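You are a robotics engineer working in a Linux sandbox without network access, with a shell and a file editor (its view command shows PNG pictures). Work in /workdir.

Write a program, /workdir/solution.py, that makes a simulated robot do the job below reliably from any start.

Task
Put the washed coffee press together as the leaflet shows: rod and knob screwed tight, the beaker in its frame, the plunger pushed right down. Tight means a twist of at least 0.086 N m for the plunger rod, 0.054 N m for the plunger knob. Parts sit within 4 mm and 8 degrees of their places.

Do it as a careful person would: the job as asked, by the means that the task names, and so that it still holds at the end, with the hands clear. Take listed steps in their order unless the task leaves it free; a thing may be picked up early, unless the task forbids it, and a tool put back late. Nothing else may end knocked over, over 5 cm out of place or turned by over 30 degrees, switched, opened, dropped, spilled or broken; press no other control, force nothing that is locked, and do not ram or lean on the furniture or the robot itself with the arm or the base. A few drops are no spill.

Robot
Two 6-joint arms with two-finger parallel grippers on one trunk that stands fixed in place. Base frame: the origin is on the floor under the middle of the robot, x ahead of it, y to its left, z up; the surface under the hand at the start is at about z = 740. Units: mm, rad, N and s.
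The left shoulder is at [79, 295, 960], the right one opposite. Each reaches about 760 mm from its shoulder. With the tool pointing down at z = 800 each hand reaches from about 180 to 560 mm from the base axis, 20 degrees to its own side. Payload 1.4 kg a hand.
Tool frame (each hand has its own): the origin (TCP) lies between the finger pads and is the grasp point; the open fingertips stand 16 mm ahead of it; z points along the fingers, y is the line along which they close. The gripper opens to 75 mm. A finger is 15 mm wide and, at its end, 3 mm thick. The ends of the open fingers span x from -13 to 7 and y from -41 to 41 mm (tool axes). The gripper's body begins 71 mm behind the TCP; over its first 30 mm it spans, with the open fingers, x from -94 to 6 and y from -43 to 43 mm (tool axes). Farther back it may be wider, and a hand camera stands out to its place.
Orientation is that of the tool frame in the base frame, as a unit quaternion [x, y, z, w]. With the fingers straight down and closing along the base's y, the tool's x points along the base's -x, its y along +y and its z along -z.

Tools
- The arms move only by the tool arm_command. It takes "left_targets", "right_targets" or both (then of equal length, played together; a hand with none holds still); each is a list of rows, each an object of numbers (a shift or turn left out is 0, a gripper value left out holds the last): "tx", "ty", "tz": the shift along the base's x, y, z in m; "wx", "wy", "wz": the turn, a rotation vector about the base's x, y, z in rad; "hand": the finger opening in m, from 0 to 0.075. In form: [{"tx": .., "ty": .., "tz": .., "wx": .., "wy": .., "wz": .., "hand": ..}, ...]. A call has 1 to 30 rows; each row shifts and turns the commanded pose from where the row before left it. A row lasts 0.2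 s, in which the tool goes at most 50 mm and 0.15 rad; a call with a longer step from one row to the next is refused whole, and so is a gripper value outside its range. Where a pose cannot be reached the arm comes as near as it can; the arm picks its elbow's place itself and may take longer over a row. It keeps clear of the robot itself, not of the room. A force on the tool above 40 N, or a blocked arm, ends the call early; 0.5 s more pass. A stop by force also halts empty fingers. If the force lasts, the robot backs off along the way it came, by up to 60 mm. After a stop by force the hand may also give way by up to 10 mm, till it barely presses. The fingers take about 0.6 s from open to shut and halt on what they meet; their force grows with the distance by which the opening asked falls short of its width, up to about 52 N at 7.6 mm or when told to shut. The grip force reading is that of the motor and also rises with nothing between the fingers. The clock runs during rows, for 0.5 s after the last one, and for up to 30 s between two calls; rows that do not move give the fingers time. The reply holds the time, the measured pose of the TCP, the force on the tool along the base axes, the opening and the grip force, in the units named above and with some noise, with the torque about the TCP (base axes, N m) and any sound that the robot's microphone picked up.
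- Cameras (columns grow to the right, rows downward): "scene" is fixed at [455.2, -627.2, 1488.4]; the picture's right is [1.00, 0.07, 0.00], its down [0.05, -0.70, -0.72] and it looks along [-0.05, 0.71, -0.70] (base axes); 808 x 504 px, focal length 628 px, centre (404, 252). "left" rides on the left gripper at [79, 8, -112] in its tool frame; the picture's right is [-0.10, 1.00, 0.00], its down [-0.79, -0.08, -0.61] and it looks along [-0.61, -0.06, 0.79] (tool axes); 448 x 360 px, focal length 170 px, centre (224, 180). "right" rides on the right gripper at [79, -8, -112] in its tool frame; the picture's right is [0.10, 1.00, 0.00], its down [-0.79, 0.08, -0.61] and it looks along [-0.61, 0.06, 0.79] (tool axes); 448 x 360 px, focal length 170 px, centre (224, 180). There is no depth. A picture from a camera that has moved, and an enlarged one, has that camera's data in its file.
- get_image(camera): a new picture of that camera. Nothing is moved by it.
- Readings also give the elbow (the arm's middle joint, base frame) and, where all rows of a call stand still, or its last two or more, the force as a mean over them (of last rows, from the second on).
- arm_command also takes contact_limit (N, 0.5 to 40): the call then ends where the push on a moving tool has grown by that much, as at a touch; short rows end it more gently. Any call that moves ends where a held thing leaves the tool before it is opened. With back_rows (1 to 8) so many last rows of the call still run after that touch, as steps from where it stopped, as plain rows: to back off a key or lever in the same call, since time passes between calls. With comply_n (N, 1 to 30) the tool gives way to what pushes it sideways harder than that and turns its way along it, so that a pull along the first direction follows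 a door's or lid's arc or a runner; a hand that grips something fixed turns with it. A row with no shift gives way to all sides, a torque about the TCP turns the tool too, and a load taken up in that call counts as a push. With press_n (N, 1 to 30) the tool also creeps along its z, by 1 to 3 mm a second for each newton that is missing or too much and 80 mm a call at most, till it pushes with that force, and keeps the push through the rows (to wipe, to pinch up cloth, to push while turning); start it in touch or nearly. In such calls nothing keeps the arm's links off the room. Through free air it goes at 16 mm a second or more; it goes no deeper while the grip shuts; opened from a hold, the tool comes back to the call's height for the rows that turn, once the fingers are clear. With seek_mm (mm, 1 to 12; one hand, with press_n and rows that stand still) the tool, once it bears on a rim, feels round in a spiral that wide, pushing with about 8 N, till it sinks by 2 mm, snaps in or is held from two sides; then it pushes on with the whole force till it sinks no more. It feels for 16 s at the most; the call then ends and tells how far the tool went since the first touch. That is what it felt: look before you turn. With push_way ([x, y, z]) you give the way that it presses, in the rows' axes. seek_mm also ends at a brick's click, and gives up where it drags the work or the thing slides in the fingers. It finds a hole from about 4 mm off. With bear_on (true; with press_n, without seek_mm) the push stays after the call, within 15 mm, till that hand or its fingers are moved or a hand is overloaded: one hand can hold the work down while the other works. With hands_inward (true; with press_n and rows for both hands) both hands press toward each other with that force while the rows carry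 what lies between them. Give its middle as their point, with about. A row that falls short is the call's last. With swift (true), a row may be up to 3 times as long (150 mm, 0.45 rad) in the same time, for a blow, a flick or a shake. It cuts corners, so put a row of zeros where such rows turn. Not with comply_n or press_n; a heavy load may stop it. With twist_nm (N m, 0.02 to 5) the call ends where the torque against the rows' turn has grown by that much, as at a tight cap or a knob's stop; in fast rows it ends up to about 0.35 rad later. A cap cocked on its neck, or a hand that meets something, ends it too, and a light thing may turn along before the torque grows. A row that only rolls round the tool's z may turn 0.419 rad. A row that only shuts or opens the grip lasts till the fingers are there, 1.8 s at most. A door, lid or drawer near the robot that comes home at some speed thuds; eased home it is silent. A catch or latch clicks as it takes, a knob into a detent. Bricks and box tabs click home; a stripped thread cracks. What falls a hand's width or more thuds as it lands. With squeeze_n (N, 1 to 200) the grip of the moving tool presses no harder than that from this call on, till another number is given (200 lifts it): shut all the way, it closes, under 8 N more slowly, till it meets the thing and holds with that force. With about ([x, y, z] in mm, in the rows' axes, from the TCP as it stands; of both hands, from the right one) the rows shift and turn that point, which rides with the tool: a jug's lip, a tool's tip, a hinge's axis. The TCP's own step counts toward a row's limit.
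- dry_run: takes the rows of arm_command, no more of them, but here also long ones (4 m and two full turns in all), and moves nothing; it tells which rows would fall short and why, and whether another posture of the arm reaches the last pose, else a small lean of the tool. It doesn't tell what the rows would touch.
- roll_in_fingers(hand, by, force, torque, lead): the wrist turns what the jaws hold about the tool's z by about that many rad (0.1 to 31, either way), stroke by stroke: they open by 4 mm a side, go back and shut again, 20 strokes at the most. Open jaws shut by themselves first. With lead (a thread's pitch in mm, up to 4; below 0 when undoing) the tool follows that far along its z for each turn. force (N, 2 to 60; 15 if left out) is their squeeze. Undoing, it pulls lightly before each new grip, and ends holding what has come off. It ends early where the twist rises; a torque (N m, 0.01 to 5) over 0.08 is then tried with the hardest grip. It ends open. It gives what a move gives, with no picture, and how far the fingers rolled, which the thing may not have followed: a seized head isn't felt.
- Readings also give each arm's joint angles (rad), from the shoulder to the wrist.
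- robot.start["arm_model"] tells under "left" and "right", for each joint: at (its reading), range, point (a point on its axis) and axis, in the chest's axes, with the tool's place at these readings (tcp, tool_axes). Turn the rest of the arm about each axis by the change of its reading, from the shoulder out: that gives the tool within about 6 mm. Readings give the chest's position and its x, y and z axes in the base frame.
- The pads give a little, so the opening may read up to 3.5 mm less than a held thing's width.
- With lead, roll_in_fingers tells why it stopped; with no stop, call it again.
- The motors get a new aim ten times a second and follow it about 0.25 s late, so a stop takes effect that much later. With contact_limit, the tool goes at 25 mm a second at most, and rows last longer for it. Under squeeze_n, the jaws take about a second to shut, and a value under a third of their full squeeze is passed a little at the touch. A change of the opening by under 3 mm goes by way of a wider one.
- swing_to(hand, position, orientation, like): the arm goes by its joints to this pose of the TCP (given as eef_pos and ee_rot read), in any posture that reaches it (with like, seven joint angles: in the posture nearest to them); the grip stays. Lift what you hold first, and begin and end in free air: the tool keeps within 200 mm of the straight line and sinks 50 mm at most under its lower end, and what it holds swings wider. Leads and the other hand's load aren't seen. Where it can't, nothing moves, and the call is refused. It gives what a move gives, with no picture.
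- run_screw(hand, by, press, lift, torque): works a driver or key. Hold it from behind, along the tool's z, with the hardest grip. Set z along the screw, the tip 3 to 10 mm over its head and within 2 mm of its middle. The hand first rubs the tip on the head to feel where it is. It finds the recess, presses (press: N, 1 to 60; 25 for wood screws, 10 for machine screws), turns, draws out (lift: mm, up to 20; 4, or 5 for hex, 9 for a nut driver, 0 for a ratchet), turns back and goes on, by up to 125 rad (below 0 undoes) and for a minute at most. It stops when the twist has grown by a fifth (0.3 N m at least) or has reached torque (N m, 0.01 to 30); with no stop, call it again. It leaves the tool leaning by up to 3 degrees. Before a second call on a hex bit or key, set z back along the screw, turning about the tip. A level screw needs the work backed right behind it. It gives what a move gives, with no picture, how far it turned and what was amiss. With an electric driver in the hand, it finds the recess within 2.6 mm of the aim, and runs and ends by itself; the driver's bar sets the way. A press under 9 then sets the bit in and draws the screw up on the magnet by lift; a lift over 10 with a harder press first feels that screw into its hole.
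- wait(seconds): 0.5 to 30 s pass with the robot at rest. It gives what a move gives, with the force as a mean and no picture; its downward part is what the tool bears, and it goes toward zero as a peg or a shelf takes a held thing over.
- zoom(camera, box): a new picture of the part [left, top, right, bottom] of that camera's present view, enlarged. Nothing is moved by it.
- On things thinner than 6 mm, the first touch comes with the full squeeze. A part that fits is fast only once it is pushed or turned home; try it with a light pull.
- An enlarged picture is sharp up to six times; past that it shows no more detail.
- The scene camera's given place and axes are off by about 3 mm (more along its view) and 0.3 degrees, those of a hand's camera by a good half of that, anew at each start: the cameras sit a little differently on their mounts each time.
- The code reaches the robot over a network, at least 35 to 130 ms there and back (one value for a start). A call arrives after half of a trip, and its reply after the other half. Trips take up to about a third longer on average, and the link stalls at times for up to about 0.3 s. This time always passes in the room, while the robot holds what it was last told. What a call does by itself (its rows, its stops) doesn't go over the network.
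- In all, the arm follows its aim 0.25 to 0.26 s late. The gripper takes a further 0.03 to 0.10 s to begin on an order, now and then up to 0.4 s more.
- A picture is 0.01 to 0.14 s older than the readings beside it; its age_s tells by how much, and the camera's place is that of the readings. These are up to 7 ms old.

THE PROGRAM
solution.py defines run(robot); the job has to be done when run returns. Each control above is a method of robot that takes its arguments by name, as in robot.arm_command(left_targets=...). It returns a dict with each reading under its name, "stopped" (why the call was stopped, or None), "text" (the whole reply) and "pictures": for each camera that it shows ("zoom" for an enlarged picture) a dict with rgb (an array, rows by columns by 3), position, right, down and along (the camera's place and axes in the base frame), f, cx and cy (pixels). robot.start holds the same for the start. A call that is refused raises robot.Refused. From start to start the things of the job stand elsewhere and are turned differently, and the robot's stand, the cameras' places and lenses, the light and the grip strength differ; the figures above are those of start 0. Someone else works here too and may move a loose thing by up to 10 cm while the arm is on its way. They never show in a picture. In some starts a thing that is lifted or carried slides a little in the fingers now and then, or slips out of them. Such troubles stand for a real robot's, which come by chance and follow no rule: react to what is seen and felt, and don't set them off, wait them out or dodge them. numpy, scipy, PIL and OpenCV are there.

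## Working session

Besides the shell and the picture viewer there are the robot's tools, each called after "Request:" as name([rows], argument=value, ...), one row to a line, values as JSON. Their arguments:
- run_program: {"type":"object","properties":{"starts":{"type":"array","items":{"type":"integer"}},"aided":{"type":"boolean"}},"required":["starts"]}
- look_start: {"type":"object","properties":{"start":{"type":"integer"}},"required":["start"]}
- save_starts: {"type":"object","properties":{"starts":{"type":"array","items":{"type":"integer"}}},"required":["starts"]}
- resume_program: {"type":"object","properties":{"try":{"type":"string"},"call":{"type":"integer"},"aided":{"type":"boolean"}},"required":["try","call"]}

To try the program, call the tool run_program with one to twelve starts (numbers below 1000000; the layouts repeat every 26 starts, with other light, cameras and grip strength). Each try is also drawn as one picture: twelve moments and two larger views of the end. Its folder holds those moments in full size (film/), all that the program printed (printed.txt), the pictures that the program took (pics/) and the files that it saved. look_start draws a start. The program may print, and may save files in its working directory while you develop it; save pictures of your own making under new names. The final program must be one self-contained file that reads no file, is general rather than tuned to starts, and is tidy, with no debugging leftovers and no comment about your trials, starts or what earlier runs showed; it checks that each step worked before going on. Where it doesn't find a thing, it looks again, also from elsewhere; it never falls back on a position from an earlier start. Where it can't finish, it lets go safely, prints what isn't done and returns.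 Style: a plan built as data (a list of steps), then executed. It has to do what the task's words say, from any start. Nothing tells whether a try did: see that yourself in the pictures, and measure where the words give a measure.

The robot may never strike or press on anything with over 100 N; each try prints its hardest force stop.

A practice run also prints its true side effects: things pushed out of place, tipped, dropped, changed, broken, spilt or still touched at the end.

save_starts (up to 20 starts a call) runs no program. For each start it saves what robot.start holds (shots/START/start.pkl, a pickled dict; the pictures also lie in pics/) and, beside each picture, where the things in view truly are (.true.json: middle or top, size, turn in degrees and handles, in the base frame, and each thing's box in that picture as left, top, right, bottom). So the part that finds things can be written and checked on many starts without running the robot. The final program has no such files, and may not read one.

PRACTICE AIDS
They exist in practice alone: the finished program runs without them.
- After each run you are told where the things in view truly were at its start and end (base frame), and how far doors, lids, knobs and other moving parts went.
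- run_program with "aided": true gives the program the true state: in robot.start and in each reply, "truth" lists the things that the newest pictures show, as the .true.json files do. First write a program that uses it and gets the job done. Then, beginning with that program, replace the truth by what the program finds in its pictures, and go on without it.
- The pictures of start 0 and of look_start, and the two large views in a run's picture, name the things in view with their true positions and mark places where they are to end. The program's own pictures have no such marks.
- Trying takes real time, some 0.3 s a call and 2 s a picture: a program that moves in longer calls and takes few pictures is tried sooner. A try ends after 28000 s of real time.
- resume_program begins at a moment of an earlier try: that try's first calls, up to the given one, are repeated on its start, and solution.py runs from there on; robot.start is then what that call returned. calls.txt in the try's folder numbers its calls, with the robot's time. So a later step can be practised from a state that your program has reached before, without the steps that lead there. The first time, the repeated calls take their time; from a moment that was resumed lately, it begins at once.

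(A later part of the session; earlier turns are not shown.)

Request:
run_program(starts=[263,264,266,271,272,262,278,282,275,280,284,25])

```text
start 263: the program ran to its end; ended at 925 s after 542 calls; force stops 0; side effects: none; picture: runs/057_start263/film.png
truly, at the start (base frame, mm): cross plate middle [355.0, 7.0, 749.0], turned 165.0 degrees; mesh disc middle [407.0, 212.0, 759.0], turned -90.0 degrees; spring plate middle [502.0, 212.0, 760.0], turned -90.0 degrees; press lid middle [285.0, -102.0, 759.0], turned 25.0 degrees; glass beaker middle [564.0, -132.0, 799.0], turned -16.0 degrees; press frame middle [478.0, 22.0, 793.0], turned -114.0 degrees; plunger rod middle [582.0, 213.0, 822.0], turned -180.0 degrees; plunger knob middle [435.0, -187.0, 752.0], turned -163.0 degrees; tea towel middle [386.0, -407.0, 757.0]; drying board middle [487.0, 212.0, 749.0], turned -90.0 degrees; pizza box lid flap middle [435.0, 377.0, 741.0], turned to 0.0 degrees (shut 90.0, open 0.0); pizza box right lid wing middle [326.0, 487.0, 741.0], turned to 0.0 degrees (shut 90.0, open 0.0); pizza box lid middle [435.0, 491.0, 741.0], turned to 0.0 degrees (shut 90.0, open 0.0); yellow napkin middle [627.0, -411.0, 755.0]; pizza box left lid wing middle [544.0, 487.0, 741.0], turned to 0.0 degrees (shut 90.0, open 0.0)
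truly, at the end (base frame, mm): cross plate middle [481.0, 41.0, 758.0], turned -21.0 degrees; mesh disc middle [482.0, 40.0, 752.0], turned 80.0 degrees; spring plate middle [481.0, 40.0, 754.0], turned 50.0 degrees; press lid middle [481.0, 40.0, 871.0], turned 20.0 degrees; glass beaker middle [482.0, 39.0, 805.0], turned 15.0 degrees; press frame middle [474.0, 19.0, 793.0], turned -110.0 degrees; plunger rod middle [481.0, 41.0, 830.0], turned -67.0 degrees; plunger knob middle [481.0, 41.0, 909.0], turned -154.0 degrees; tea towel middle [386.0, -407.0, 757.0]; pizza box lid flap middle [435.0, 377.0, 741.0], turned to 0.0 degrees (shut 90.0, open 0.0); pizza box right lid wing middle [326.0, 487.0, 741.0], turned to 0.0 degrees (shut 90.0, open 0.0); drying board middle [487.0, 212.0, 749.0], turned -90.0 degrees; pizza box lid middle [435.0, 491.0, 741.0], turned to 0.0 degrees (shut 90.0, open 0.0); pizza box right back ear middle [318.0, 610.0, 741.0], turned to 0.0 degrees (shut 90.0, open 0.0); pizza box left lid wing middle [544.0, 487.0, 741.0], turned to 0.0 degrees (shut 90.0, open 0.0); pizza box back wall middle [435.0, 609.0, 741.0], turned to -0.0 degrees (shut 90.0, open 0.0)
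truly, parts that move: pizza box lid flap turns from 90 (shut) to 0 (open) degrees: 0 at the start, 0 to 0 on the way, 0 at the end; pizza box right lid wing turns from 90 (shut) to 0 (open) degrees: 0 at the start, 0 to 0 on the way, 0 at the end; pizza box lid turns from 90 (shut) to 0 (open) degrees: 0 at the start, 0 to 0 on the way, 0 at the end; pizza box left lid wing turns from 90 (shut) to 0 (open) degrees: 0 at the start, 0 to 0 on the way, 0 at the end; pizza box right back ear turns from 90 (shut) to 0 (open) degrees: 0 at the start, 0 to 0 on the way, 0 at the end; pizza box back wall turns from 90 (shut) to 0 (open) degrees: -0 at the start, -0 to -0 on the way, -0 at the end; pizza box left back ear turns from 90 (shut) to 0 (open) degrees: 0 at the start, 0 to 0 on the way, 0 at the end
The coffee press is put together.

start 264: the program ran to its end; ended at 921 s after 522 calls; force stops 0; side effects: none; picture: runs/057_start264/film.png
truly, at the start (base frame, mm): cross plate middle [367.0, -20.0, 749.0], turned -124.0 degrees; mesh disc middle [320.0, 136.0, 759.0], turned -90.0 degrees; spring plate middle [415.0, 135.0, 760.0], turned -90.0 degrees; press lid middle [350.0, -143.0, 759.0], turned -55.0 degrees; glass beaker middle [491.0, -142.0, 799.0], turned 106.0 degrees; press frame middle [513.0, 12.0, 793.0], turned 31.0 degrees; plunger rod middle [495.0, 134.0, 822.0], turned 180.0 degrees; plunger knob middle [397.0, -231.0, 752.0], turned -162.0 degrees; tea towel middle [386.0, -407.0, 757.0]; drying board middle [400.0, 135.0, 749.0], turned -90.0 degrees; pizza box lid flap middle [435.0, 377.0, 741.0], turned to 0.0 degrees (shut 90.0, open 0.0); yellow napkin middle [627.0, -411.0, 755.0]; pizza box right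 lid wing middle [326.0, 487.0, 741.0], turned to 0.0 degrees (shut 90.0, open 0.0)
truly, at the end (base frame, mm): cross plate middle [491.0, 0.0, 758.0], turned -125.0 degrees; mesh disc middle [492.0, -1.0, 752.0], turned -130.0 degrees; spring plate middle [492.0, 0.0, 754.0], turned -122.0 degrees; press lid middle [492.0, 0.0, 871.0], turned 131.0 degrees; glass beaker middle [492.0, 0.0, 805.0], turned 119.0 degrees; press frame middle [511.0, 11.0, 793.0], turned 33.0 degrees; plunger rod middle [491.0, 0.0, 830.0], turned 129.0 degrees; plunger knob middle [491.0, 0.0, 909.0], turned 59.0 degrees; tea towel middle [386.0, -407.0, 757.0]; pizza box lid flap middle [435.0, 377.0, 741.0], turned to 0.0 degrees (shut 90.0, open 0.0); drying board middle [400.0, 135.0, 749.0], turned -90.0 degrees; pizza box right lid wing middle [326.0, 487.0, 741.0], turned to 0.0 degrees (shut 90.0, open 0.0); pizza box lid middle [435.0, 491.0, 741.0], turned to 0.0 degrees (shut 90.0, open 0.0); pizza box left lid wing middle [544.0, 487.0, 741.0], turned to 0.0 degrees (shut 90.0, open 0.0); pizza box back wall middle [435.0, 609.0, 741.0], turned to -0.0 degrees (shut 90.0, open 0.0)
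truly, parts that move: pizza box lid flap turns from 90 (shut) to 0 (open) degrees: 0 at the start, 0 to 0 on the way, 0 at the end; pizza box right lid wing turns from 90 (shut) to 0 (open) degrees: 0 at the start, 0 to 0 on the way, 0 at the end; pizza box lid turns from 90 (shut) to 0 (open) degrees: 0 at the start, 0 to 0 on the way, 0 at the end; pizza box right back ear turns from 90 (shut) to 0 (open) degrees: 0 at the start, 0 to 0 on the way, 0 at the end; pizza box left lid wing turns from 90 (shut) to 0 (open) degrees: 0 at the start, 0 to 0 on the way, 0 at the end; pizza box back wall turns from 90 (shut) to 0 (open) degrees: -0 at the start, -0 to -0 on the way, -0 at the end
The coffee press is put together.

start 266: the program ran to its end; ended at 846 s after 523 calls; force stops 0; side effects: none; picture: runs/057_start266/film.png
truly, at the start (base frame, mm): cross plate middle [387.0, -87.0, 749.0], turned -26.0 degrees; mesh disc middle [342.0, 64.0, 759.0], turned -84.0 degrees; spring plate middle [436.0, 73.0, 760.0], turned -84.0 degrees; press lid middle [346.0, -229.0, 759.0], turned 143.0 degrees; glass beaker middle [492.0, -310.0, 799.0], turned 55.0 degrees; press frame middle [485.0, -119.0, 793.0], turned -88.0 degrees; plunger rod middle [516.0, 81.0, 822.0], turned -174.0 degrees; plunger knob middle [344.0, -322.0, 752.0], turned 110.0 degrees; drying board middle [421.0, 72.0, 749.0], turned -84.0 degrees; pizza box lid flap middle [435.0, 227.0, 741.0], turned to 0.0 degrees (shut 90.0, open 0.0); pizza box right lid wing middle [326.0, 337.0, 741.0], turned to 0.0 degrees (shut 90.0, open 0.0); tea towel middle [386.0, -557.0, 757.0]; pizza box lid middle [435.0, 341.0, 741.0], turned to 0.0 degrees (shut 90.0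, open 0.0)
truly, at the end (base frame, mm): cross plate middle [481.0, -95.0, 758.0], turned 91.0 degrees; mesh disc middle [481.0, -94.0, 752.0], turned 71.0 degrees; spring plate middle [481.0, -95.0, 754.0], turned -11.0 degrees; press lid middle [481.0, -94.0, 871.0], turned 79.0 degrees; glass beaker middle [481.0, -95.0, 805.0], turned 42.0 degrees; press frame middle [484.0, -117.0, 793.0], turned -81.0 degrees; plunger rod middle [481.0, -95.0, 830.0], turned -102.0 degrees; plunger knob middle [481.0, -95.0, 909.0], turned 106.0 degrees; pizza box right lid wing middle [326.0, 337.0, 741.0], turned to 0.0 degrees (shut 90.0, open 0.0); pizza box lid middle [435.0, 341.0, 741.0], turned to 0.0 degrees (shut 90.0, open 0.0); pizza box right back ear middle [317.0, 460.0, 741.0], turned to 0.0 degrees (shut 90.0, open 0.0); pizza box lid flap middle [435.0, 227.0, 741.0], turned to 0.0 degrees (shut 90.0, open 0.0); pizza box back wall middle [435.0, 459.0, 741.0], turned to -0.0 degrees (shut 90.0, open 0.0); pizza box left lid wing middle [544.0, 337.0, 741.0], turned to 0.0 degrees (shut 90.0, open 0.0); tea towel middle [386.0, -557.0, 757.0]; drying board middle [421.0, 72.0, 749.0], turned -85.0 degrees
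truly, parts that move: pizza box lid flap turns from 90 (shut) to 0 (open) degrees: 0 at the start, 0 to 0 on the way, 0 at the end; pizza box right lid wing turns from 90 (shut) to 0 (open) degrees: 0 at the start, 0 to 0 on the way, 0 at the end; pizza box lid turns from 90 (shut) to 0 (open) degrees: 0 at the start, 0 to 0 on the way, 0 at the end; pizza box left lid wing turns from 90 (shut) to 0 (open) degrees: 0 at the start, 0 to 0 on the way, 0 at the end; pizza box right back ear turns from 90 (shut) to 0 (open) degrees: 0 at the start, 0 to 0 on the way, 0 at the end; pizza box back wall turns from 90 (shut) to 0 (open) degrees: -0 at the start, -0 to -0 on the way, -0 at the end; pizza box right side turns from 90 (shut) to 0 (open) degrees: 0 at the start, 0 to 0 on the way, 0 at the end; pizza box left back ear turns from 90 (shut) to 0 (open) degrees: 0 at the start, 0 to 0 on the way, 0 at the end
The coffee press is put together.

start 271: the program ran to its end; ended at 924 s after 549 calls; force stops 0; side effects: none; picture: runs/057_start271/film.png
truly, at the start (base frame, mm): cross plate middle [402.0, 51.0, 749.0], turned -89.0 degrees; mesh disc middle [321.0, 215.0, 759.0], turned -107.0 degrees; spring plate middle [411.0, 188.0, 760.0], turned -107.0 degrees; press lid middle [364.0, -47.0, 759.0], turned 75.0 degrees; glass beaker middle [521.0, -210.0, 799.0], turned -159.0 degrees; press frame middle [525.0, -49.0, 793.0], turned 145.0 degrees; plunger rod middle [488.0, 164.0, 822.0], turned 163.0 degrees; plunger knob middle [419.0, -154.0, 752.0], turned 74.0 degrees; drying board middle [397.0, 192.0, 749.0], turned -107.0 degrees; tea towel middle [386.0, -407.0, 757.0]; pizza box lid flap middle [435.0, 377.0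, 741.0], turned to 0.0 degrees (shut 90.0, open 0.0); pizza box right lid wing middle [326.0, 487.0, 741.0], turned to 0.0 degrees (shut 90.0, open 0.0)
truly, at the end (base frame, mm): cross plate middle [543.0, -58.0, 765.0], turned 72.0 degrees; mesh disc middle [542.0, -58.0, 758.0], turned 8.0 degrees; spring plate middle [542.0, -58.0, 761.0], turned 7.0 degrees; press lid middle [572.0, -59.0, 880.0], turned 44.0 degrees; glass beaker middle [540.0, -58.0, 805.0], turned -149.0 degrees; press frame middle [522.0, -46.0, 793.0], turned 147.0 degrees; plunger rod middle [561.0, -58.0, 835.0], turned -103.0 degrees; plunger knob middle [580.0, -59.0, 911.0], turned 33.0 degrees; tea towel middle [386.0, -407.0, 757.0]; drying board middle [397.0, 192.0, 749.0], turned -107.0 degrees; pizza box lid flap middle [435.0, 377.0, 741.0], turned to 0.0 degrees (shut 90.0, open 0.0); pizza box right lid wing middle [326.0, 487.0, 741.0], turned to 0.0 degrees (shut 90.0, open 0.0); pizza box lid middle [435.0, 491.0, 741.0], turned to 0.0 degrees (shut 90.0, open 0.0); pizza box left lid wing middle [544.0, 487.0, 741.0], turned to 0.0 degrees (shut 90.0, open 0.0)
truly, parts that move: pizza box lid flap turns from 90 (shut) to 0 (open) degrees: 0 at the start, 0 to 0 on the way, 0 at the end; pizza box right lid wing turns from 90 (shut) to 0 (open) degrees: 0 at the start, 0 to 0 on the way, 0 at the end; pizza box lid turns from 90 (shut) to 0 (open) degrees: 0 at the start, 0 to 0 on the way, 0 at the end; pizza box left lid wing turns from 90 (shut) to 0 (open) degrees: 0 at the start, 0 to 0 on the way, 0 at the end; pizza box back wall turns from 90 (shut) to 0 (open) degrees: -0 at the start, -0 to -0 on the way, -0 at the end; pizza box right back ear turns from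 90 (shut) to 0 (open) degrees: 0 at the start, 0 to 0 on the way, 0 at the end
The coffee press is put together.

start 272: the program ran to its end; ended at 954 s after 546 calls; force stops 0; side effects: none; picture: runs/057_start272/film.png
truly, at the start (base frame, mm): cross plate middle [445.0, -4.0, 749.0], turned -100.0 degrees; mesh disc middle [401.0, 264.0, 759.0], turned -95.0 degrees; spring plate middle [495.0, 255.0, 760.0], turned -95.0 degrees; press lid middle [372.0, 103.0, 759.0], turned 150.0 degrees; glass beaker middle [612.0, -94.0, 799.0], turned 126.0 degrees; press frame middle [521.0, 106.0, 793.0], turned -169.0 degrees; plunger rod middle [575.0, 248.0, 822.0], turned 175.0 degrees; plunger knob middle [331.0, -139.0, 752.0], turned -130.0 degrees; drying board middle [481.0, 257.0, 749.0], turned -95.0 degrees; pizza box lid flap middle [485.0, 427.0, 741.0], turned to 0.0 degrees (shut 90.0, open 0.0); pizza box right lid wing middle [376.0, 537.0, 741.0], turned to 0.0 degrees (shut 90.0, open 0.0); tea towel middle [436.0, -357.0, 757.0]; pizza box lid middle [485.0, 541.0, 741.0], turned to 0.0 degrees (shut 90.0, open 0.0)
truly, at the end (base frame, mm): cross plate middle [543.0, 110.0, 758.0], turned 48.0 degrees; mesh disc middle [544.0, 110.0, 752.0], turned 18.0 degrees; spring plate middle [544.0, 110.0, 754.0], turned 10.0 degrees; press lid middle [544.0, 111.0, 871.0], turned -91.0 degrees; glass beaker middle [543.0, 110.0, 805.0], turned 49.0 degrees; press frame middle [521.0, 106.0, 793.0], turned -170.0 degrees; plunger rod middle [543.0, 110.0, 830.0], turned -92.0 degrees; plunger knob middle [543.0, 110.0, 909.0], turned 28.0 degrees; tea towel middle [436.0, -357.0, 757.0]; drying board middle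 [481.0, 256.0, 749.0], turned -95.0 degrees; pizza box lid flap middle [485.0, 427.0, 741.0], turned to 0.0 degrees (shut 90.0, open 0.0); pizza box right lid wing middle [376.0, 537.0, 741.0], turned to 0.0 degrees (shut 90.0, open 0.0); pizza box lid middle [485.0, 541.0, 741.0], turned to 0.0 degrees (shut 90.0, open 0.0)
truly, parts that move: pizza box lid flap turns from 90 (shut) to 0 (open) degrees: 0 at the start, 0 to 0 on the way, 0 at the end; pizza box right lid wing turns from 90 (shut) to 0 (open) degrees: 0 at the start, 0 to 0 on the way, 0 at the end; pizza box lid turns from 90 (shut) to 0 (open) degrees: 0 at the start, 0 to 0 on the way, 0 at the end; pizza box left lid wing turns from 90 (shut) to 0 (open) degrees: 0 at the start, 0 to 0 on the way, 0 at the end; pizza box right back ear turns from 90 (shut) to 0 (open) degrees: 0 at the start, 0 to 0 on the way, 0 at the end; pizza box back wall turns from 90 (shut) to 0 (open) degrees: -0 at the start, -0 to -0 on the way, -0 at the end; pizza box left back ear turns from 90 (shut) to 0 (open) degrees: 0 at the start, 0 to 0 on the way, 0 at the end
The coffee press is put together.

start 262: the program ran to its end; ended at 945 s after 605 calls; force stops 0; side effects: none; picture: runs/057_start262/film.png
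truly, at the start (base frame, mm): cross plate middle [309.0, -169.0, 749.0], turned 162.0 degrees; mesh disc middle [347.0, -23.0, 759.0], turned -76.0 degrees; spring plate middle [439.0, 0.0, 760.0], turned -76.0 degrees; press lid middle [329.0, -351.0, 759.0], turned -73.0 degrees; glass beaker middle [460.0, -315.0, 799.0], turned 28.0 degrees; press frame middle [508.0, -183.0, 793.0], turned 178.0 degrees; plunger rod middle [517.0, 19.0, 822.0], turned -166.0 degrees; plunger knob middle [384.0, -118.0, 752.0], turned -70.0 degrees; drying board middle [425.0, -4.0, 749.0], turned -76.0 degrees; pizza box lid flap middle [435.0, 227.0, 741.0], turned to 0.0 degrees (shut 90.0, open 0.0); pizza box right lid wing middle [326.0, 337.0, 741.0], turned to 0.0 degrees (shut 90.0, open 0.0); tea towel middle [386.0, -557.0, 757.0]; pizza box lid middle [435.0, 341.0, 741.0], turned to 0.0 degrees (shut 90.0, open 0.0)
truly, at the end (base frame, mm): cross plate middle [531.0, -186.0, 758.0], turned -143.0 degrees; mesh disc middle [532.0, -186.0, 752.0], turned -20.0 degrees; spring plate middle [531.0, -186.0, 754.0], turned 19.0 degrees; press lid middle [531.0, -186.0, 871.0], turned -80.0 degrees; glass beaker middle [531.0, -186.0, 805.0], turned 54.0 degrees; press frame middle [508.0, -183.0, 793.0], turned 175.0 degrees; plunger rod middle [531.0, -186.0, 830.0], turned -173.0 degrees; plunger knob middle [531.0, -186.0, 909.0], turned -170.0 degrees; pizza box right lid wing middle [326.0, 337.0, 741.0], turned to 0.0 degrees (shut 90.0, open 0.0); pizza box lid middle [435.0, 341.0, 741.0], turned to 0.0 degrees (shut 90.0, open 0.0); pizza box lid flap middle [435.0, 227.0, 741.0], turned to 0.0 degrees (shut 90.0, open 0.0); pizza box right back ear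 middle [317.0, 460.0, 741.0], turned to 0.0 degrees (shut 90.0, open 0.0); pizza box back wall middle [435.0, 459.0, 741.0], turned to -0.0 degrees (shut 90.0, open 0.0); pizza box left lid wing middle [544.0, 337.0, 741.0], turned to 0.0 degrees (shut 90.0, open 0.0); tea towel middle [386.0, -557.0, 757.0]; pizza box right side middle [317.0, 581.0, 741.0], turned to 0.0 degrees (shut 90.0, open 0.0)
truly, parts that move: pizza box lid flap turns from 90 (shut) to 0 (open) degrees: 0 at the start, 0 to 0 on the way, 0 at the end; pizza box right lid wing turns from 90 (shut) to 0 (open) degrees: 0 at the start, 0 to 0 on the way, 0 at the end; pizza box lid turns from 90 (shut) to 0 (open) degrees: 0 at the start, 0 to 0 on the way, 0 at the end; pizza box left lid wing turns from 90 (shut) to 0 (open) degrees: 0 at the start, 0 to 0 on the way, 0 at the end; pizza box right back ear turns from 90 (shut) to 0 (open) degrees: 0 at the start, 0 to 0 on the way, 0 at the end; pizza box back wall turns from 90 (shut) to 0 (open) degrees: -0 at the start, -0 to -0 on the way, -0 at the end; pizza box right side turns from 90 (shut) to 0 (open) degrees: 0 at the start, 0 to 0 on the way, 0 at the end
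The coffee press is put together.

start 278: the program ran to its end; ended at 888 s after 544 calls; force stops 0; side effects: none; picture: runs/057_start278/film.png
truly, at the start (base frame, mm): cross plate middle [398.0, -83.0, 749.0], turned -110.0 degrees; mesh disc middle [464.0, 131.0, 759.0], turned -105.0 degrees; spring plate middle [556.0, 107.0, 760.0], turned -105.0 degrees; press lid middle [412.0, -193.0, 759.0], turned 44.0 degrees; glass beaker middle [536.0, -265.0, 799.0], turned 66.0 degrees; press frame middle [589.0, -115.0, 793.0], turned 131.0 degrees; plunger rod middle [633.0, 87.0, 822.0], turned 165.0 degrees; plunger knob middle [447.0, -280.0, 752.0], turned -93.0 degrees; drying board middle [541.0, 111.0, 749.0], turned -105.0 degrees; pizza box lid flap middle [535.0, 277.0, 741.0], turned to 0.0 degrees (shut 90.0, open 0.0); pizza box right lid wing middle [426.0, 387.0, 741.0], turned to 0.0 degrees (shut 90.0, open 0.0)
truly, at the end (base frame, mm): cross plate middle [602.0, -134.0, 758.0], turned 80.0 degrees; mesh disc middle [603.0, -134.0, 752.0], turned 57.0 degrees; spring plate middle [603.0, -134.0, 754.0], turned 54.0 degrees; press lid middle [601.0, -134.0, 871.0], turned -104.0 degrees; glass beaker middle [602.0, -134.0, 805.0], turned 139.0 degrees; press frame middle [590.0, -116.0, 793.0], turned 127.0 degrees; plunger rod middle [602.0, -134.0, 830.0], turned -43.0 degrees; plunger knob middle [602.0, -134.0, 909.0], turned 124.0 degrees; pizza box right lid wing middle [426.0, 387.0, 741.0], turned to 0.0 degrees (shut 90.0, open 0.0); pizza box lid flap middle [535.0, 277.0, 741.0], turned to 0.0 degrees (shut 90.0, open 0.0); pizza box right back ear middle [417.0, 510.0, 741.0], turned to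 0.0 degrees (shut 90.0, open 0.0); pizza box lid middle [535.0, 391.0, 741.0], turned to 0.0 degrees (shut 90.0, open 0.0); tea towel middle [486.0, -507.0, 757.0]; drying board middle [541.0, 111.0, 749.0], turned -105.0 degrees; pizza box back wall middle [535.0, 509.0, 741.0], turned to -0.0 degrees (shut 90.0, open 0.0)
truly, parts that move: pizza box lid flap turns from 90 (shut) to 0 (open) degrees: 0 at the start, 0 to 0 on the way, 0 at the end; pizza box right lid wing turns from 90 (shut) to 0 (open) degrees: 0 at the start, 0 to 0 on the way, 0 at the end; pizza box lid turns from 90 (shut) to 0 (open) degrees: 0 at the start, 0 to 0 on the way, 0 at the end; pizza box right back ear turns from 90 (shut) to 0 (open) degrees: 0 at the start, 0 to 0 on the way, 0 at the end; pizza box back wall turns from 90 (shut) to 0 (open) degrees: -0 at the start, -0 to -0 on the way, -0 at the end; pizza box left lid wing turns from 90 (shut) to 0 (open) degrees: 0 at the start, 0 to 0 on the way, 0 at the end; pizza box left back ear turns from 90 (shut) to 0 (open) degrees: 0 at the start, 0 to 0 on the way, 0 at the end
The coffee press is put together.

start 282: the program ran to its end; ended at 1046 s after 631 calls; force stops 0; side effects: none; picture: runs/057_start282/film.png
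truly, at the start (base frame, mm): cross plate middle [511.0, -278.0, 749.0], turned 156.0 degrees; mesh disc middle [396.0, 148.0, 759.0], turned -121.0 degrees; spring plate middle [477.0, 99.0, 760.0], turned -121.0 degrees; press lid middle [419.0, -176.0, 759.0], turned -27.0 degrees; glass beaker middle [645.0, -300.0, 799.0], turned 151.0 degrees; press frame middle [524.0, -93.0, 793.0], turned -94.0 degrees; plunger rod middle [546.0, 58.0, 822.0], turned 149.0 degrees; plunger knob middle [332.0, -282.0, 752.0], turned -38.0 degrees; pizza box right lid wing middle [376.0, 387.0, 741.0], turned to 0.0 degrees (shut 90.0, open 0.0); pizza box right back ear middle [367.0, 510.0, 741.0], turned to 0.0 degrees (shut 90.0, open 0.0); pizza box lid middle [485.0, 391.0, 741.0], turned to 0.0 degrees (shut 90.0, open 0.0); pizza box back wall middle [485.0, 509.0, 741.0], turned to -0.0 degrees (shut 90.0, open 0.0); pizza box right side middle [367.0, 631.0, 741.0], turned to 0.0 degrees (shut 90.0, open 0.0); pizza box lid flap middle [485.0, 277.0, 741.0], turned to 0.0 degrees (shut 90.0, open 0.0); tea towel middle [436.0, -507.0, 757.0]; pizza box middle [485.0, 631.0, 741.0], turned 180.0 degrees
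truly, at the end (base frame, mm): mesh disc middle [522.0, -69.0, 752.0], turned -71.0 degrees; spring plate middle [521.0, -69.0, 754.0], turned -78.0 degrees; press lid middle [522.0, -69.0, 871.0], turned -13.0 degrees; glass beaker middle [522.0, -69.0, 805.0], turned -147.0 degrees; press frame middle [524.0, -91.0, 793.0], turned -88.0 degrees; plunger rod middle [522.0, -69.0, 830.0], turned 151.0 degrees; plunger knob middle [522.0, -69.0, 909.0], turned -38.0 degrees; pizza box right lid wing middle [376.0, 387.0, 741.0], turned to 0.0 degrees (shut 90.0, open 0.0); pizza box lid flap middle [485.0, 277.0, 741.0], turned to 0.0 degrees (shut 90.0, open 0.0); pizza box lid middle [485.0, 391.0, 741.0], turned to 0.0 degrees (shut 90.0, open 0.0); pizza box right back ear middle [367.0, 510.0, 741.0], turned to 0.0 degrees (shut 90.0, open 0.0); tea towel middle [436.0, -507.0, 757.0]; drying board middle [465.0, 107.0, 749.0], turned -121.0 degrees; pizza box back wall middle [485.0, 509.0, 741.0], turned to -0.0 degrees (shut 90.0, open 0.0); pizza box left lid wing middle [594.0, 387.0, 741.0], turned to 0.0 degrees (shut 90.0, open 0.0); pizza box right side middle [367.0, 631.0, 741.0], turned to 0.0 degrees (shut 90.0, open 0.0)
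truly, parts that move: pizza box right lid wing turns from 90 (shut) to 0 (open) degrees: 0 at the start, 0 to 0 on the way, 0 at the end; pizza box right back ear turns from 90 (shut) to 0 (open) degrees: 0 at the start, 0 to 0 on the way, 0 at the end; pizza box lid turns from 90 (shut) to 0 (open) degrees: 0 at the start, 0 to 0 on the way, 0 at the end; pizza box back wall turns from 90 (shut) to 0 (open) degrees: -0 at the start, -0 to -0 on the way, -0 at the end; pizza box right side turns from 90 (shut) to 0 (open) degrees: 0 at the start, 0 to 0 on the way, 0 at the end; pizza box lid flap turns from 90 (shut) to 0 (open) degrees: 0 at the start, 0 to 0 on the way, 0 at the end; pizza box left lid wing turns from 90 (shut) to 0 (open) degrees: 0 at the start, 0 to 0 on the way, 0 at the end
The coffee press is put together.

start 275: the program ran to its end; ended at 1054 s after 633 calls; force stops 0; side effects: none; picture: runs/057_start275/film.png
truly, at the start (base frame, mm): cross plate middle [610.0, -84.0, 749.0], turned 99.0 degrees; mesh disc middle [397.0, 75.0, 759.0], turned -108.0 degrees; spring plate middle [487.0, 46.0, 760.0], turned -108.0 degrees; press lid middle [448.0, -113.0, 759.0], turned -158.0 degrees; glass beaker middle [580.0, -298.0, 799.0], turned 88.0 degrees; press frame middle [390.0, -235.0, 793.0], turned 164.0 degrees; plunger rod middle [563.0, 22.0, 822.0], turned 162.0 degrees; plunger knob middle [451.0, -354.0, 752.0], turned -38.0 degrees; drying board middle [473.0, 51.0, 749.0], turned -108.0 degrees; pizza box lid flap middle [485.0, 227.0, 741.0], turned to 0.0 degrees (shut 90.0, open 0.0); tea towel middle [436.0, -557.0, 757.0]; pizza box right lid wing middle [376.0, 337.0, 741.0], turned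 to 0.0 degrees (shut 90.0, open 0.0)
truly, at the end (base frame, mm): cross plate middle [410.0, -243.0, 758.0], turned -155.0 degrees; mesh disc middle [410.0, -243.0, 752.0], turned -14.0 degrees; spring plate middle [410.0, -243.0, 754.0], turned -35.0 degrees; press lid middle [410.0, -243.0, 871.0], turned 120.0 degrees; glass beaker middle [411.0, -242.0, 805.0], turned 41.0 degrees; press frame middle [389.0, -235.0, 793.0], turned 160.0 degrees; plunger rod middle [410.0, -243.0, 830.0], turned -145.0 degrees; plunger knob middle [410.0, -243.0, 909.0], turned -73.0 degrees; pizza box right lid wing middle [376.0, 337.0, 741.0], turned to 0.0 degrees (shut 90.0, open 0.0); pizza box right back ear middle [367.0, 460.0, 741.0], turned to 0.0 degrees (shut 90.0, open 0.0); pizza box lid middle [485.0, 341.0, 741.0], turned to 0.0 degrees (shut 90.0, open 0.0); pizza box lid flap middle [485.0, 227.0, 741.0], turned to 0.0 degrees (shut 90.0, open 0.0); pizza box back wall middle [485.0, 459.0, 741.0], turned to -0.0 degrees (shut 90.0, open 0.0); tea towel middle [436.0, -557.0, 757.0]; pizza box right side middle [367.0, 581.0, 741.0], turned to 0.0 degrees (shut 90.0, open 0.0); pizza box left lid wing middle [594.0, 337.0, 741.0], turned to 0.0 degrees (shut 90.0, open 0.0)
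truly, parts that move: pizza box lid flap turns from 90 (shut) to 0 (open) degrees: 0 at the start, 0 to 0 on the way, 0 at the end; pizza box right lid wing turns from 90 (shut) to 0 (open) degrees: 0 at the start, 0 to 0 on the way, 0 at the end; pizza box lid turns from 90 (shut) to 0 (open) degrees: 0 at the start, 0 to 0 on the way, 0 at the end; pizza box right back ear turns from 90 (shut) to 0 (open) degrees: 0 at the start, 0 to 0 on the way, 0 at the end; pizza box left lid wing turns from 90 (shut) to 0 (open) degrees: 0 at the start, 0 to 0 on the way, 0 at the end; pizza box back wall turns from 90 (shut) to 0 (open) degrees: -0 at the start, -0 to -0 on the way, -0 at the end; pizza box right side turns from 90 (shut) to 0 (open) degrees: 0 at the start, 0 to 0 on the way, 0 at the end; pizza box left back ear turns from 90 (shut) to 0 (open) degrees: 0 at the start, 0 to 0 on the way, 0 at the end
The coffee press is put together.

start 280: the program ran to its end; ended at 1036 s after 640 calls; force stops 0; side effects: none; picture: runs/057_start280/film.png
truly, at the start (base frame, mm): cross plate middle [279.0, -203.0, 749.0], turned 7.0 degrees; mesh disc middle [309.0, 137.0, 759.0], turned -93.0 degrees; spring plate middle [404.0, 131.0, 760.0], turned -93.0 degrees; press lid middle [269.0, -106.0, 759.0], turned 52.0 degrees; glass beaker middle [389.0, -218.0, 799.0], turned -2.0 degrees; press frame middle [484.0, -41.0, 793.0], turned -95.0 degrees; plunger rod middle [484.0, 126.0, 822.0], turned 177.0 degrees; plunger knob middle [366.0, -75.0, 752.0], turned -117.0 degrees; drying board middle [389.0, 132.0, 749.0], turned -93.0 degrees; tea towel middle [336.0, -457.0, 757.0]; pizza box lid flap middle [385.0, 327.0,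 741.0], turned to 0.0 degrees (shut 90.0, open 0.0); leaflet middle [666.0, -70.0, 873.0], turned -91.0 degrees
truly, at the end (base frame, mm): cross plate middle [484.0, -17.0, 758.0], turned 29.0 degrees; mesh disc middle [483.0, -17.0, 752.0], turned -117.0 degrees; spring plate middle [483.0, -17.0, 754.0], turned -142.0 degrees; press lid middle [484.0, -17.0, 871.0], turned -110.0 degrees; glass beaker middle [483.0, -16.0, 805.0], turned 15.0 degrees; press frame middle [484.0, -38.0, 793.0], turned -88.0 degrees; plunger rod middle [484.0, -17.0, 830.0], turned 130.0 degrees; plunger knob middle [484.0, -17.0, 909.0], turned 92.0 degrees; pizza box lid flap middle [385.0, 327.0, 741.0], turned to 0.0 degrees (shut 90.0, open 0.0); pizza box right lid wing middle [276.0, 437.0, 741.0], turned to 0.0 degrees (shut 90.0, open 0.0); tea towel middle [336.0, -457.0, 757.0]; pizza box lid middle [385.0, 441.0, 741.0], turned to 0.0 degrees (shut 90.0, open 0.0); drying board middle [389.0, 132.0, 749.0], turned -93.0 degrees; pizza box left lid wing middle [494.0, 437.0, 741.0], turned to 0.0 degrees (shut 90.0, open 0.0); pizza box back wall middle [385.0, 559.0, 741.0], turned to -0.0 degrees (shut 90.0, open 0.0); yellow napkin middle [577.0, -461.0, 755.0]
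truly, parts that move: pizza box lid flap turns from 90 (shut) to 0 (open) degrees: 0 at the start, 0 to 0 on the way, 0 at the end; pizza box right lid wing turns from 90 (shut) to 0 (open) degrees: 0 at the start, 0 to 0 on the way, 0 at the end; pizza box lid turns from 90 (shut) to 0 (open) degrees: 0 at the start, 0 to 0 on the way, 0 at the end; pizza box left lid wing turns from 90 (shut) to 0 (open) degrees: 0 at the start, 0 to 0 on the way, 0 at the end; pizza box back wall turns from 90 (shut) to 0 (open) degrees: -0 at the start, -0 to -0 on the way, -0 at the end; pizza box left back ear turns from 90 (shut) to 0 (open) degrees: 0 at the start, 0 to 0 on the way, 0 at the end; pizza box right back ear turns from 90 (shut) to 0 (open) degrees: 0 at the start, 0 to 0 on the way, 0 at the end
The coffee press is put together.

start 284: the program ran to its end; ended at 1035 s after 640 calls; force stops 0; side effects: none; picture: runs/057_start284/film.png
truly, at the start (base frame, mm): cross plate middle [602.0, 92.0, 749.0], turned -77.0 degrees; mesh disc middle [288.0, 135.0, 759.0], turned -44.0 degrees; spring plate middle [354.0, 203.0, 760.0], turned -44.0 degrees; press lid middle [484.0, -197.0, 759.0], turned 171.0 degrees; glass beaker middle [592.0, -112.0, 799.0], turned 62.0 degrees; press frame middle [427.0, 37.0, 793.0], turned -15.0 degrees; plunger rod middle [410.0, 260.0, 822.0], turned -134.0 degrees; plunger knob middle [346.0, -23.0, 752.0], turned 127.0 degrees; drying board middle [344.0, 192.0, 749.0], turned -44.0 degrees; pizza box lid flap middle [182.0, 292.0, 741.0], turned to 0.0 degrees (shut 90.0, open 0.0); pizza box lid middle [101.0, 372.0, 741.0], turned to 0.0 degrees (shut 90.0, open 0.0); pizza box left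 lid wing middle [181.0, 447.0, 741.0], turned to 0.0 degrees (shut 90.0, open 0.0); leaflet middle [632.0, 301.0, 873.0], turned -41.0 degrees
truly, at the end (base frame, mm): cross plate middle [400.0, 42.0, 758.0], turned 73.0 degrees; mesh disc middle [400.0, 41.0, 752.0], turned 172.0 degrees; spring plate middle [400.0, 41.0, 754.0], turned 157.0 degrees; press lid middle [401.0, 41.0, 871.0], turned -165.0 degrees; glass beaker middle [400.0, 40.0, 805.0], turned 71.0 degrees; press frame middle [423.0, 39.0, 793.0], turned -6.0 degrees; plunger rod middle [400.0, 42.0, 830.0], turned -13.0 degrees; plunger knob middle [400.0, 42.0, 909.0], turned 136.0 degrees; pizza box lid flap middle [182.0, 292.0, 741.0], turned to 0.0 degrees (shut 90.0, open 0.0); drying board middle [344.0, 192.0, 749.0], turned -44.0 degrees; pizza box left lid wing middle [181.0, 447.0, 741.0], turned to 0.0 degrees (shut 90.0, open 0.0); pizza box lid middle [101.0, 372.0, 741.0], turned to 0.0 degrees (shut 90.0, open 0.0); leaflet middle [632.0, 301.0, 873.0], turned -41.0 degrees
truly, parts that move: pizza box lid flap turns from 90 (shut) to 0 (open) degrees: 0 at the start, 0 to 0 on the way, 0 at the end; pizza box lid turns from 90 (shut) to 0 (open) degrees: 0 at the start, 0 to 0 on the way, 0 at the end; pizza box left lid wing turns from 90 (shut) to 0 (open) degrees: 0 at the start, 0 to 0 on the way, 0 at the end
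The coffee press is put together.

start 25: the program ran to its end; ended at 942 s after 580 calls; force stops 0; side effects: none; picture: runs/057_start25/film.png
truly, at the start (base frame, mm): cross plate middle [440.0, -235.0, 749.0], turned -63.0 degrees; mesh disc middle [410.0, 142.0, 759.0], turned -101.0 degrees; spring plate middle [503.0, 124.0, 760.0], turned -101.0 degrees; press lid middle [410.0, -41.0, 759.0], turned 121.0 degrees; glass beaker middle [559.0, -224.0, 799.0], turned -115.0 degrees; press frame middle [579.0, -53.0, 793.0], turned -163.0 degrees; plunger rod middle [582.0, 109.0, 822.0], turned 169.0 degrees; plunger knob middle [440.0, -118.0, 752.0], turned -1.0 degrees; pizza box right lid wing middle [426.0, 437.0, 741.0], turned to 0.0 degrees (shut 90.0, open 0.0); pizza box right back ear middle [417.0, 560.0, 741.0], turned to 0.0 degrees (shut 90.0, open 0.0); pizza box lid middle [535.0, 441.0, 741.0], turned to 0.0 degrees (shut 90.0, open 0.0); pizza box lid flap middle [535.0, 327.0, 741.0], turned to 0.0 degrees (shut 90.0, open 0.0); pizza box right side middle [417.0, 681.0, 741.0], turned to 0.0 degrees (shut 90.0, open 0.0); pizza box back wall middle [535.0, 559.0, 741.0], turned to -0.0 degrees (shut 90.0, open 0.0); drying board middle [489.0, 127.0, 749.0], turned -101.0 degrees; tea towel middle [486.0, -457.0, 757.0]
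truly, at the end (base frame, mm): cross plate middle [600.0, -46.0, 758.0], turned -41.0 degrees; mesh disc middle [599.0, -46.0, 752.0], turned -121.0 degrees; spring plate middle [599.0, -46.0, 754.0], turned -141.0 degrees; press lid middle [600.0, -47.0, 871.0], turned -74.0 degrees; glass beaker middle [599.0, -47.0, 805.0], turned -103.0 degrees; press frame middle [578.0, -53.0, 793.0], turned -164.0 degrees; plunger rod middle [600.0, -46.0, 830.0], turned 114.0 degrees; plunger knob middle [600.0, -46.0, 909.0], turned 143.0 degrees; pizza box right lid wing middle [426.0, 437.0, 741.0], turned to 0.0 degrees (shut 90.0, open 0.0); tea towel middle [486.0, -457.0, 757.0]; pizza box lid flap middle [535.0, 327.0, 741.0], turned to 0.0 degrees (shut 90.0, open 0.0); drying board middle [489.0, 127.0, 749.0], turned -101.0 degrees; pizza box lid middle [535.0, 441.0, 741.0], turned to 0.0 degrees (shut 90.0, open 0.0); pizza box right back ear middle [417.0, 560.0, 741.0], turned to 0.0 degrees (shut 90.0, open 0.0)
truly, parts that move: pizza box right lid wing turns from 90 (shut) to 0 (open) degrees: 0 at the start, 0 to 0 on the way, 0 at the end; pizza box right back ear turns from 90 (shut) to 0 (open) degrees: 0 at the start, 0 to 0 on the way, 0 at the end; pizza box lid turns from 90 (shut) to 0 (open) degrees: 0 at the start, 0 to 0 on the way, 0 at the end; pizza box lid flap turns from 90 (shut) to 0 (open) degrees: 0 at the start, 0 to 0 on the way, 0 at the end; pizza box right side turns from 90 (shut) to 0 (open) degrees: 0 at the start, 0 to 0 on the way, 0 at the end; pizza box back wall turns from 90 (shut) to 0 (open) degrees: -0 at the start, -0 to -0 on the way, -0 at the end; pizza box left lid wing turns from 90 (shut) to 0 (open) degrees: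 0 at the start, 0 to 0 on the way, 0 at the end
The coffee press is put together.
```

```bash
cd /workdir; cmp solution.py fallback_057.py && echo same; wc -l src/*.py; cat runs/057_start271/printed.txt | tail -20; tail -90 runs/057_start271/calls.txt | cut -c1-200
```

```text
same
   140 src/a_geometry.py
    92 src/b_shapes.py
   206 src/c_vision.py
   148 src/d_belief.py
   273 src/e_arm.py
   231 src/f_scene.py
   226 src/g_plan.py
   654 src/h_job.py
    36 src/z_run.py
  2006 total
The coffee press is put together.
460 795.5 s arm_command
461 796.5 s arm_command
462 797.5 s arm_command
463 798.5 s arm_command
464 799.5 s arm_command
465 799.7 s zoom
466 799.9 s zoom
467 801.1 s arm_command
468 801.2 s zoom
469 801.4 s zoom
470 804.4 s arm_command
471 804.5 s zoom
472 804.7 s zoom
473 810.8 s arm_command
474 812.6 s arm_command
475 813.7 s arm_command
476 814.7 s arm_command
477 816.9 s arm_command
478 817.0 s zoom
479 817.3 s zoom
480 822.5 s arm_command
481 827.2 s arm_command
482 828.0 s swing_to
483 829.2 s arm_command
484 829.3 s zoom
485 831.3 s arm_command
486 831.4 s zoom
487 833.5 s arm_command
488 834.5 s arm_command
489 835.7 s arm_command
490 836.8 s arm_command
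491 838.2 s arm_command
492 840.8 s arm_command
493 840.9 s zoom
494 843.5 s arm_command
495 844.4 s swing_to
496 845.6 s arm_command
497 846.6 s arm_command
498 847.8 s arm_command
499 848.9 s arm_command
500 854.1 s arm_command
501 854.9 s swing_to
502 855.0 s zoom
503 855.3 s zoom
504 861.8 s arm_command
505 862.6 s swing_to
506 863.8 s arm_command
507 864.1 s zoom
508 866.2 s arm_command
509 866.3 s zoom
510 868.4 s arm_command
511 870.0 s arm_command
512 872.7 s arm_command
513 872.8 s zoom
514 879.0 s arm_command
515 879.8 s swing_to
516 879.9 s zoom
517 884.2 s arm_command
518 885.0 s swing_to
519 885.1 s zoom
520 885.3 s zoom
521 886.6 s zoom
522 887.9 s zoom
523 891.2 s arm_command
524 891.3 s zoom
525 891.6 s zoom
526 892.7 s arm_command
527 893.7 s arm_command
528 894.8 s arm_command
529 895.8 s arm_command
530 896.8 s arm_command
531 897.8 s arm_command
532 897.9 s zoom
533 898.1 s zoom
534 899.2 s arm_command
535 900.2 s arm_command
536 900.4 s zoom
537 900.5 s zoom
538 903.5 s arm_command
539 903.6 s zoom
540 903.8 s zoom
541 907.6 s arm_command
542 909.2 s arm_command
543 910.0 s arm_command
544 911.0 s arm_command
545 913.3 s arm_command
546 913.4 s zoom
547 913.7 s zoom
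548 917.8 s arm_command
549 924.3 s arm_command
```

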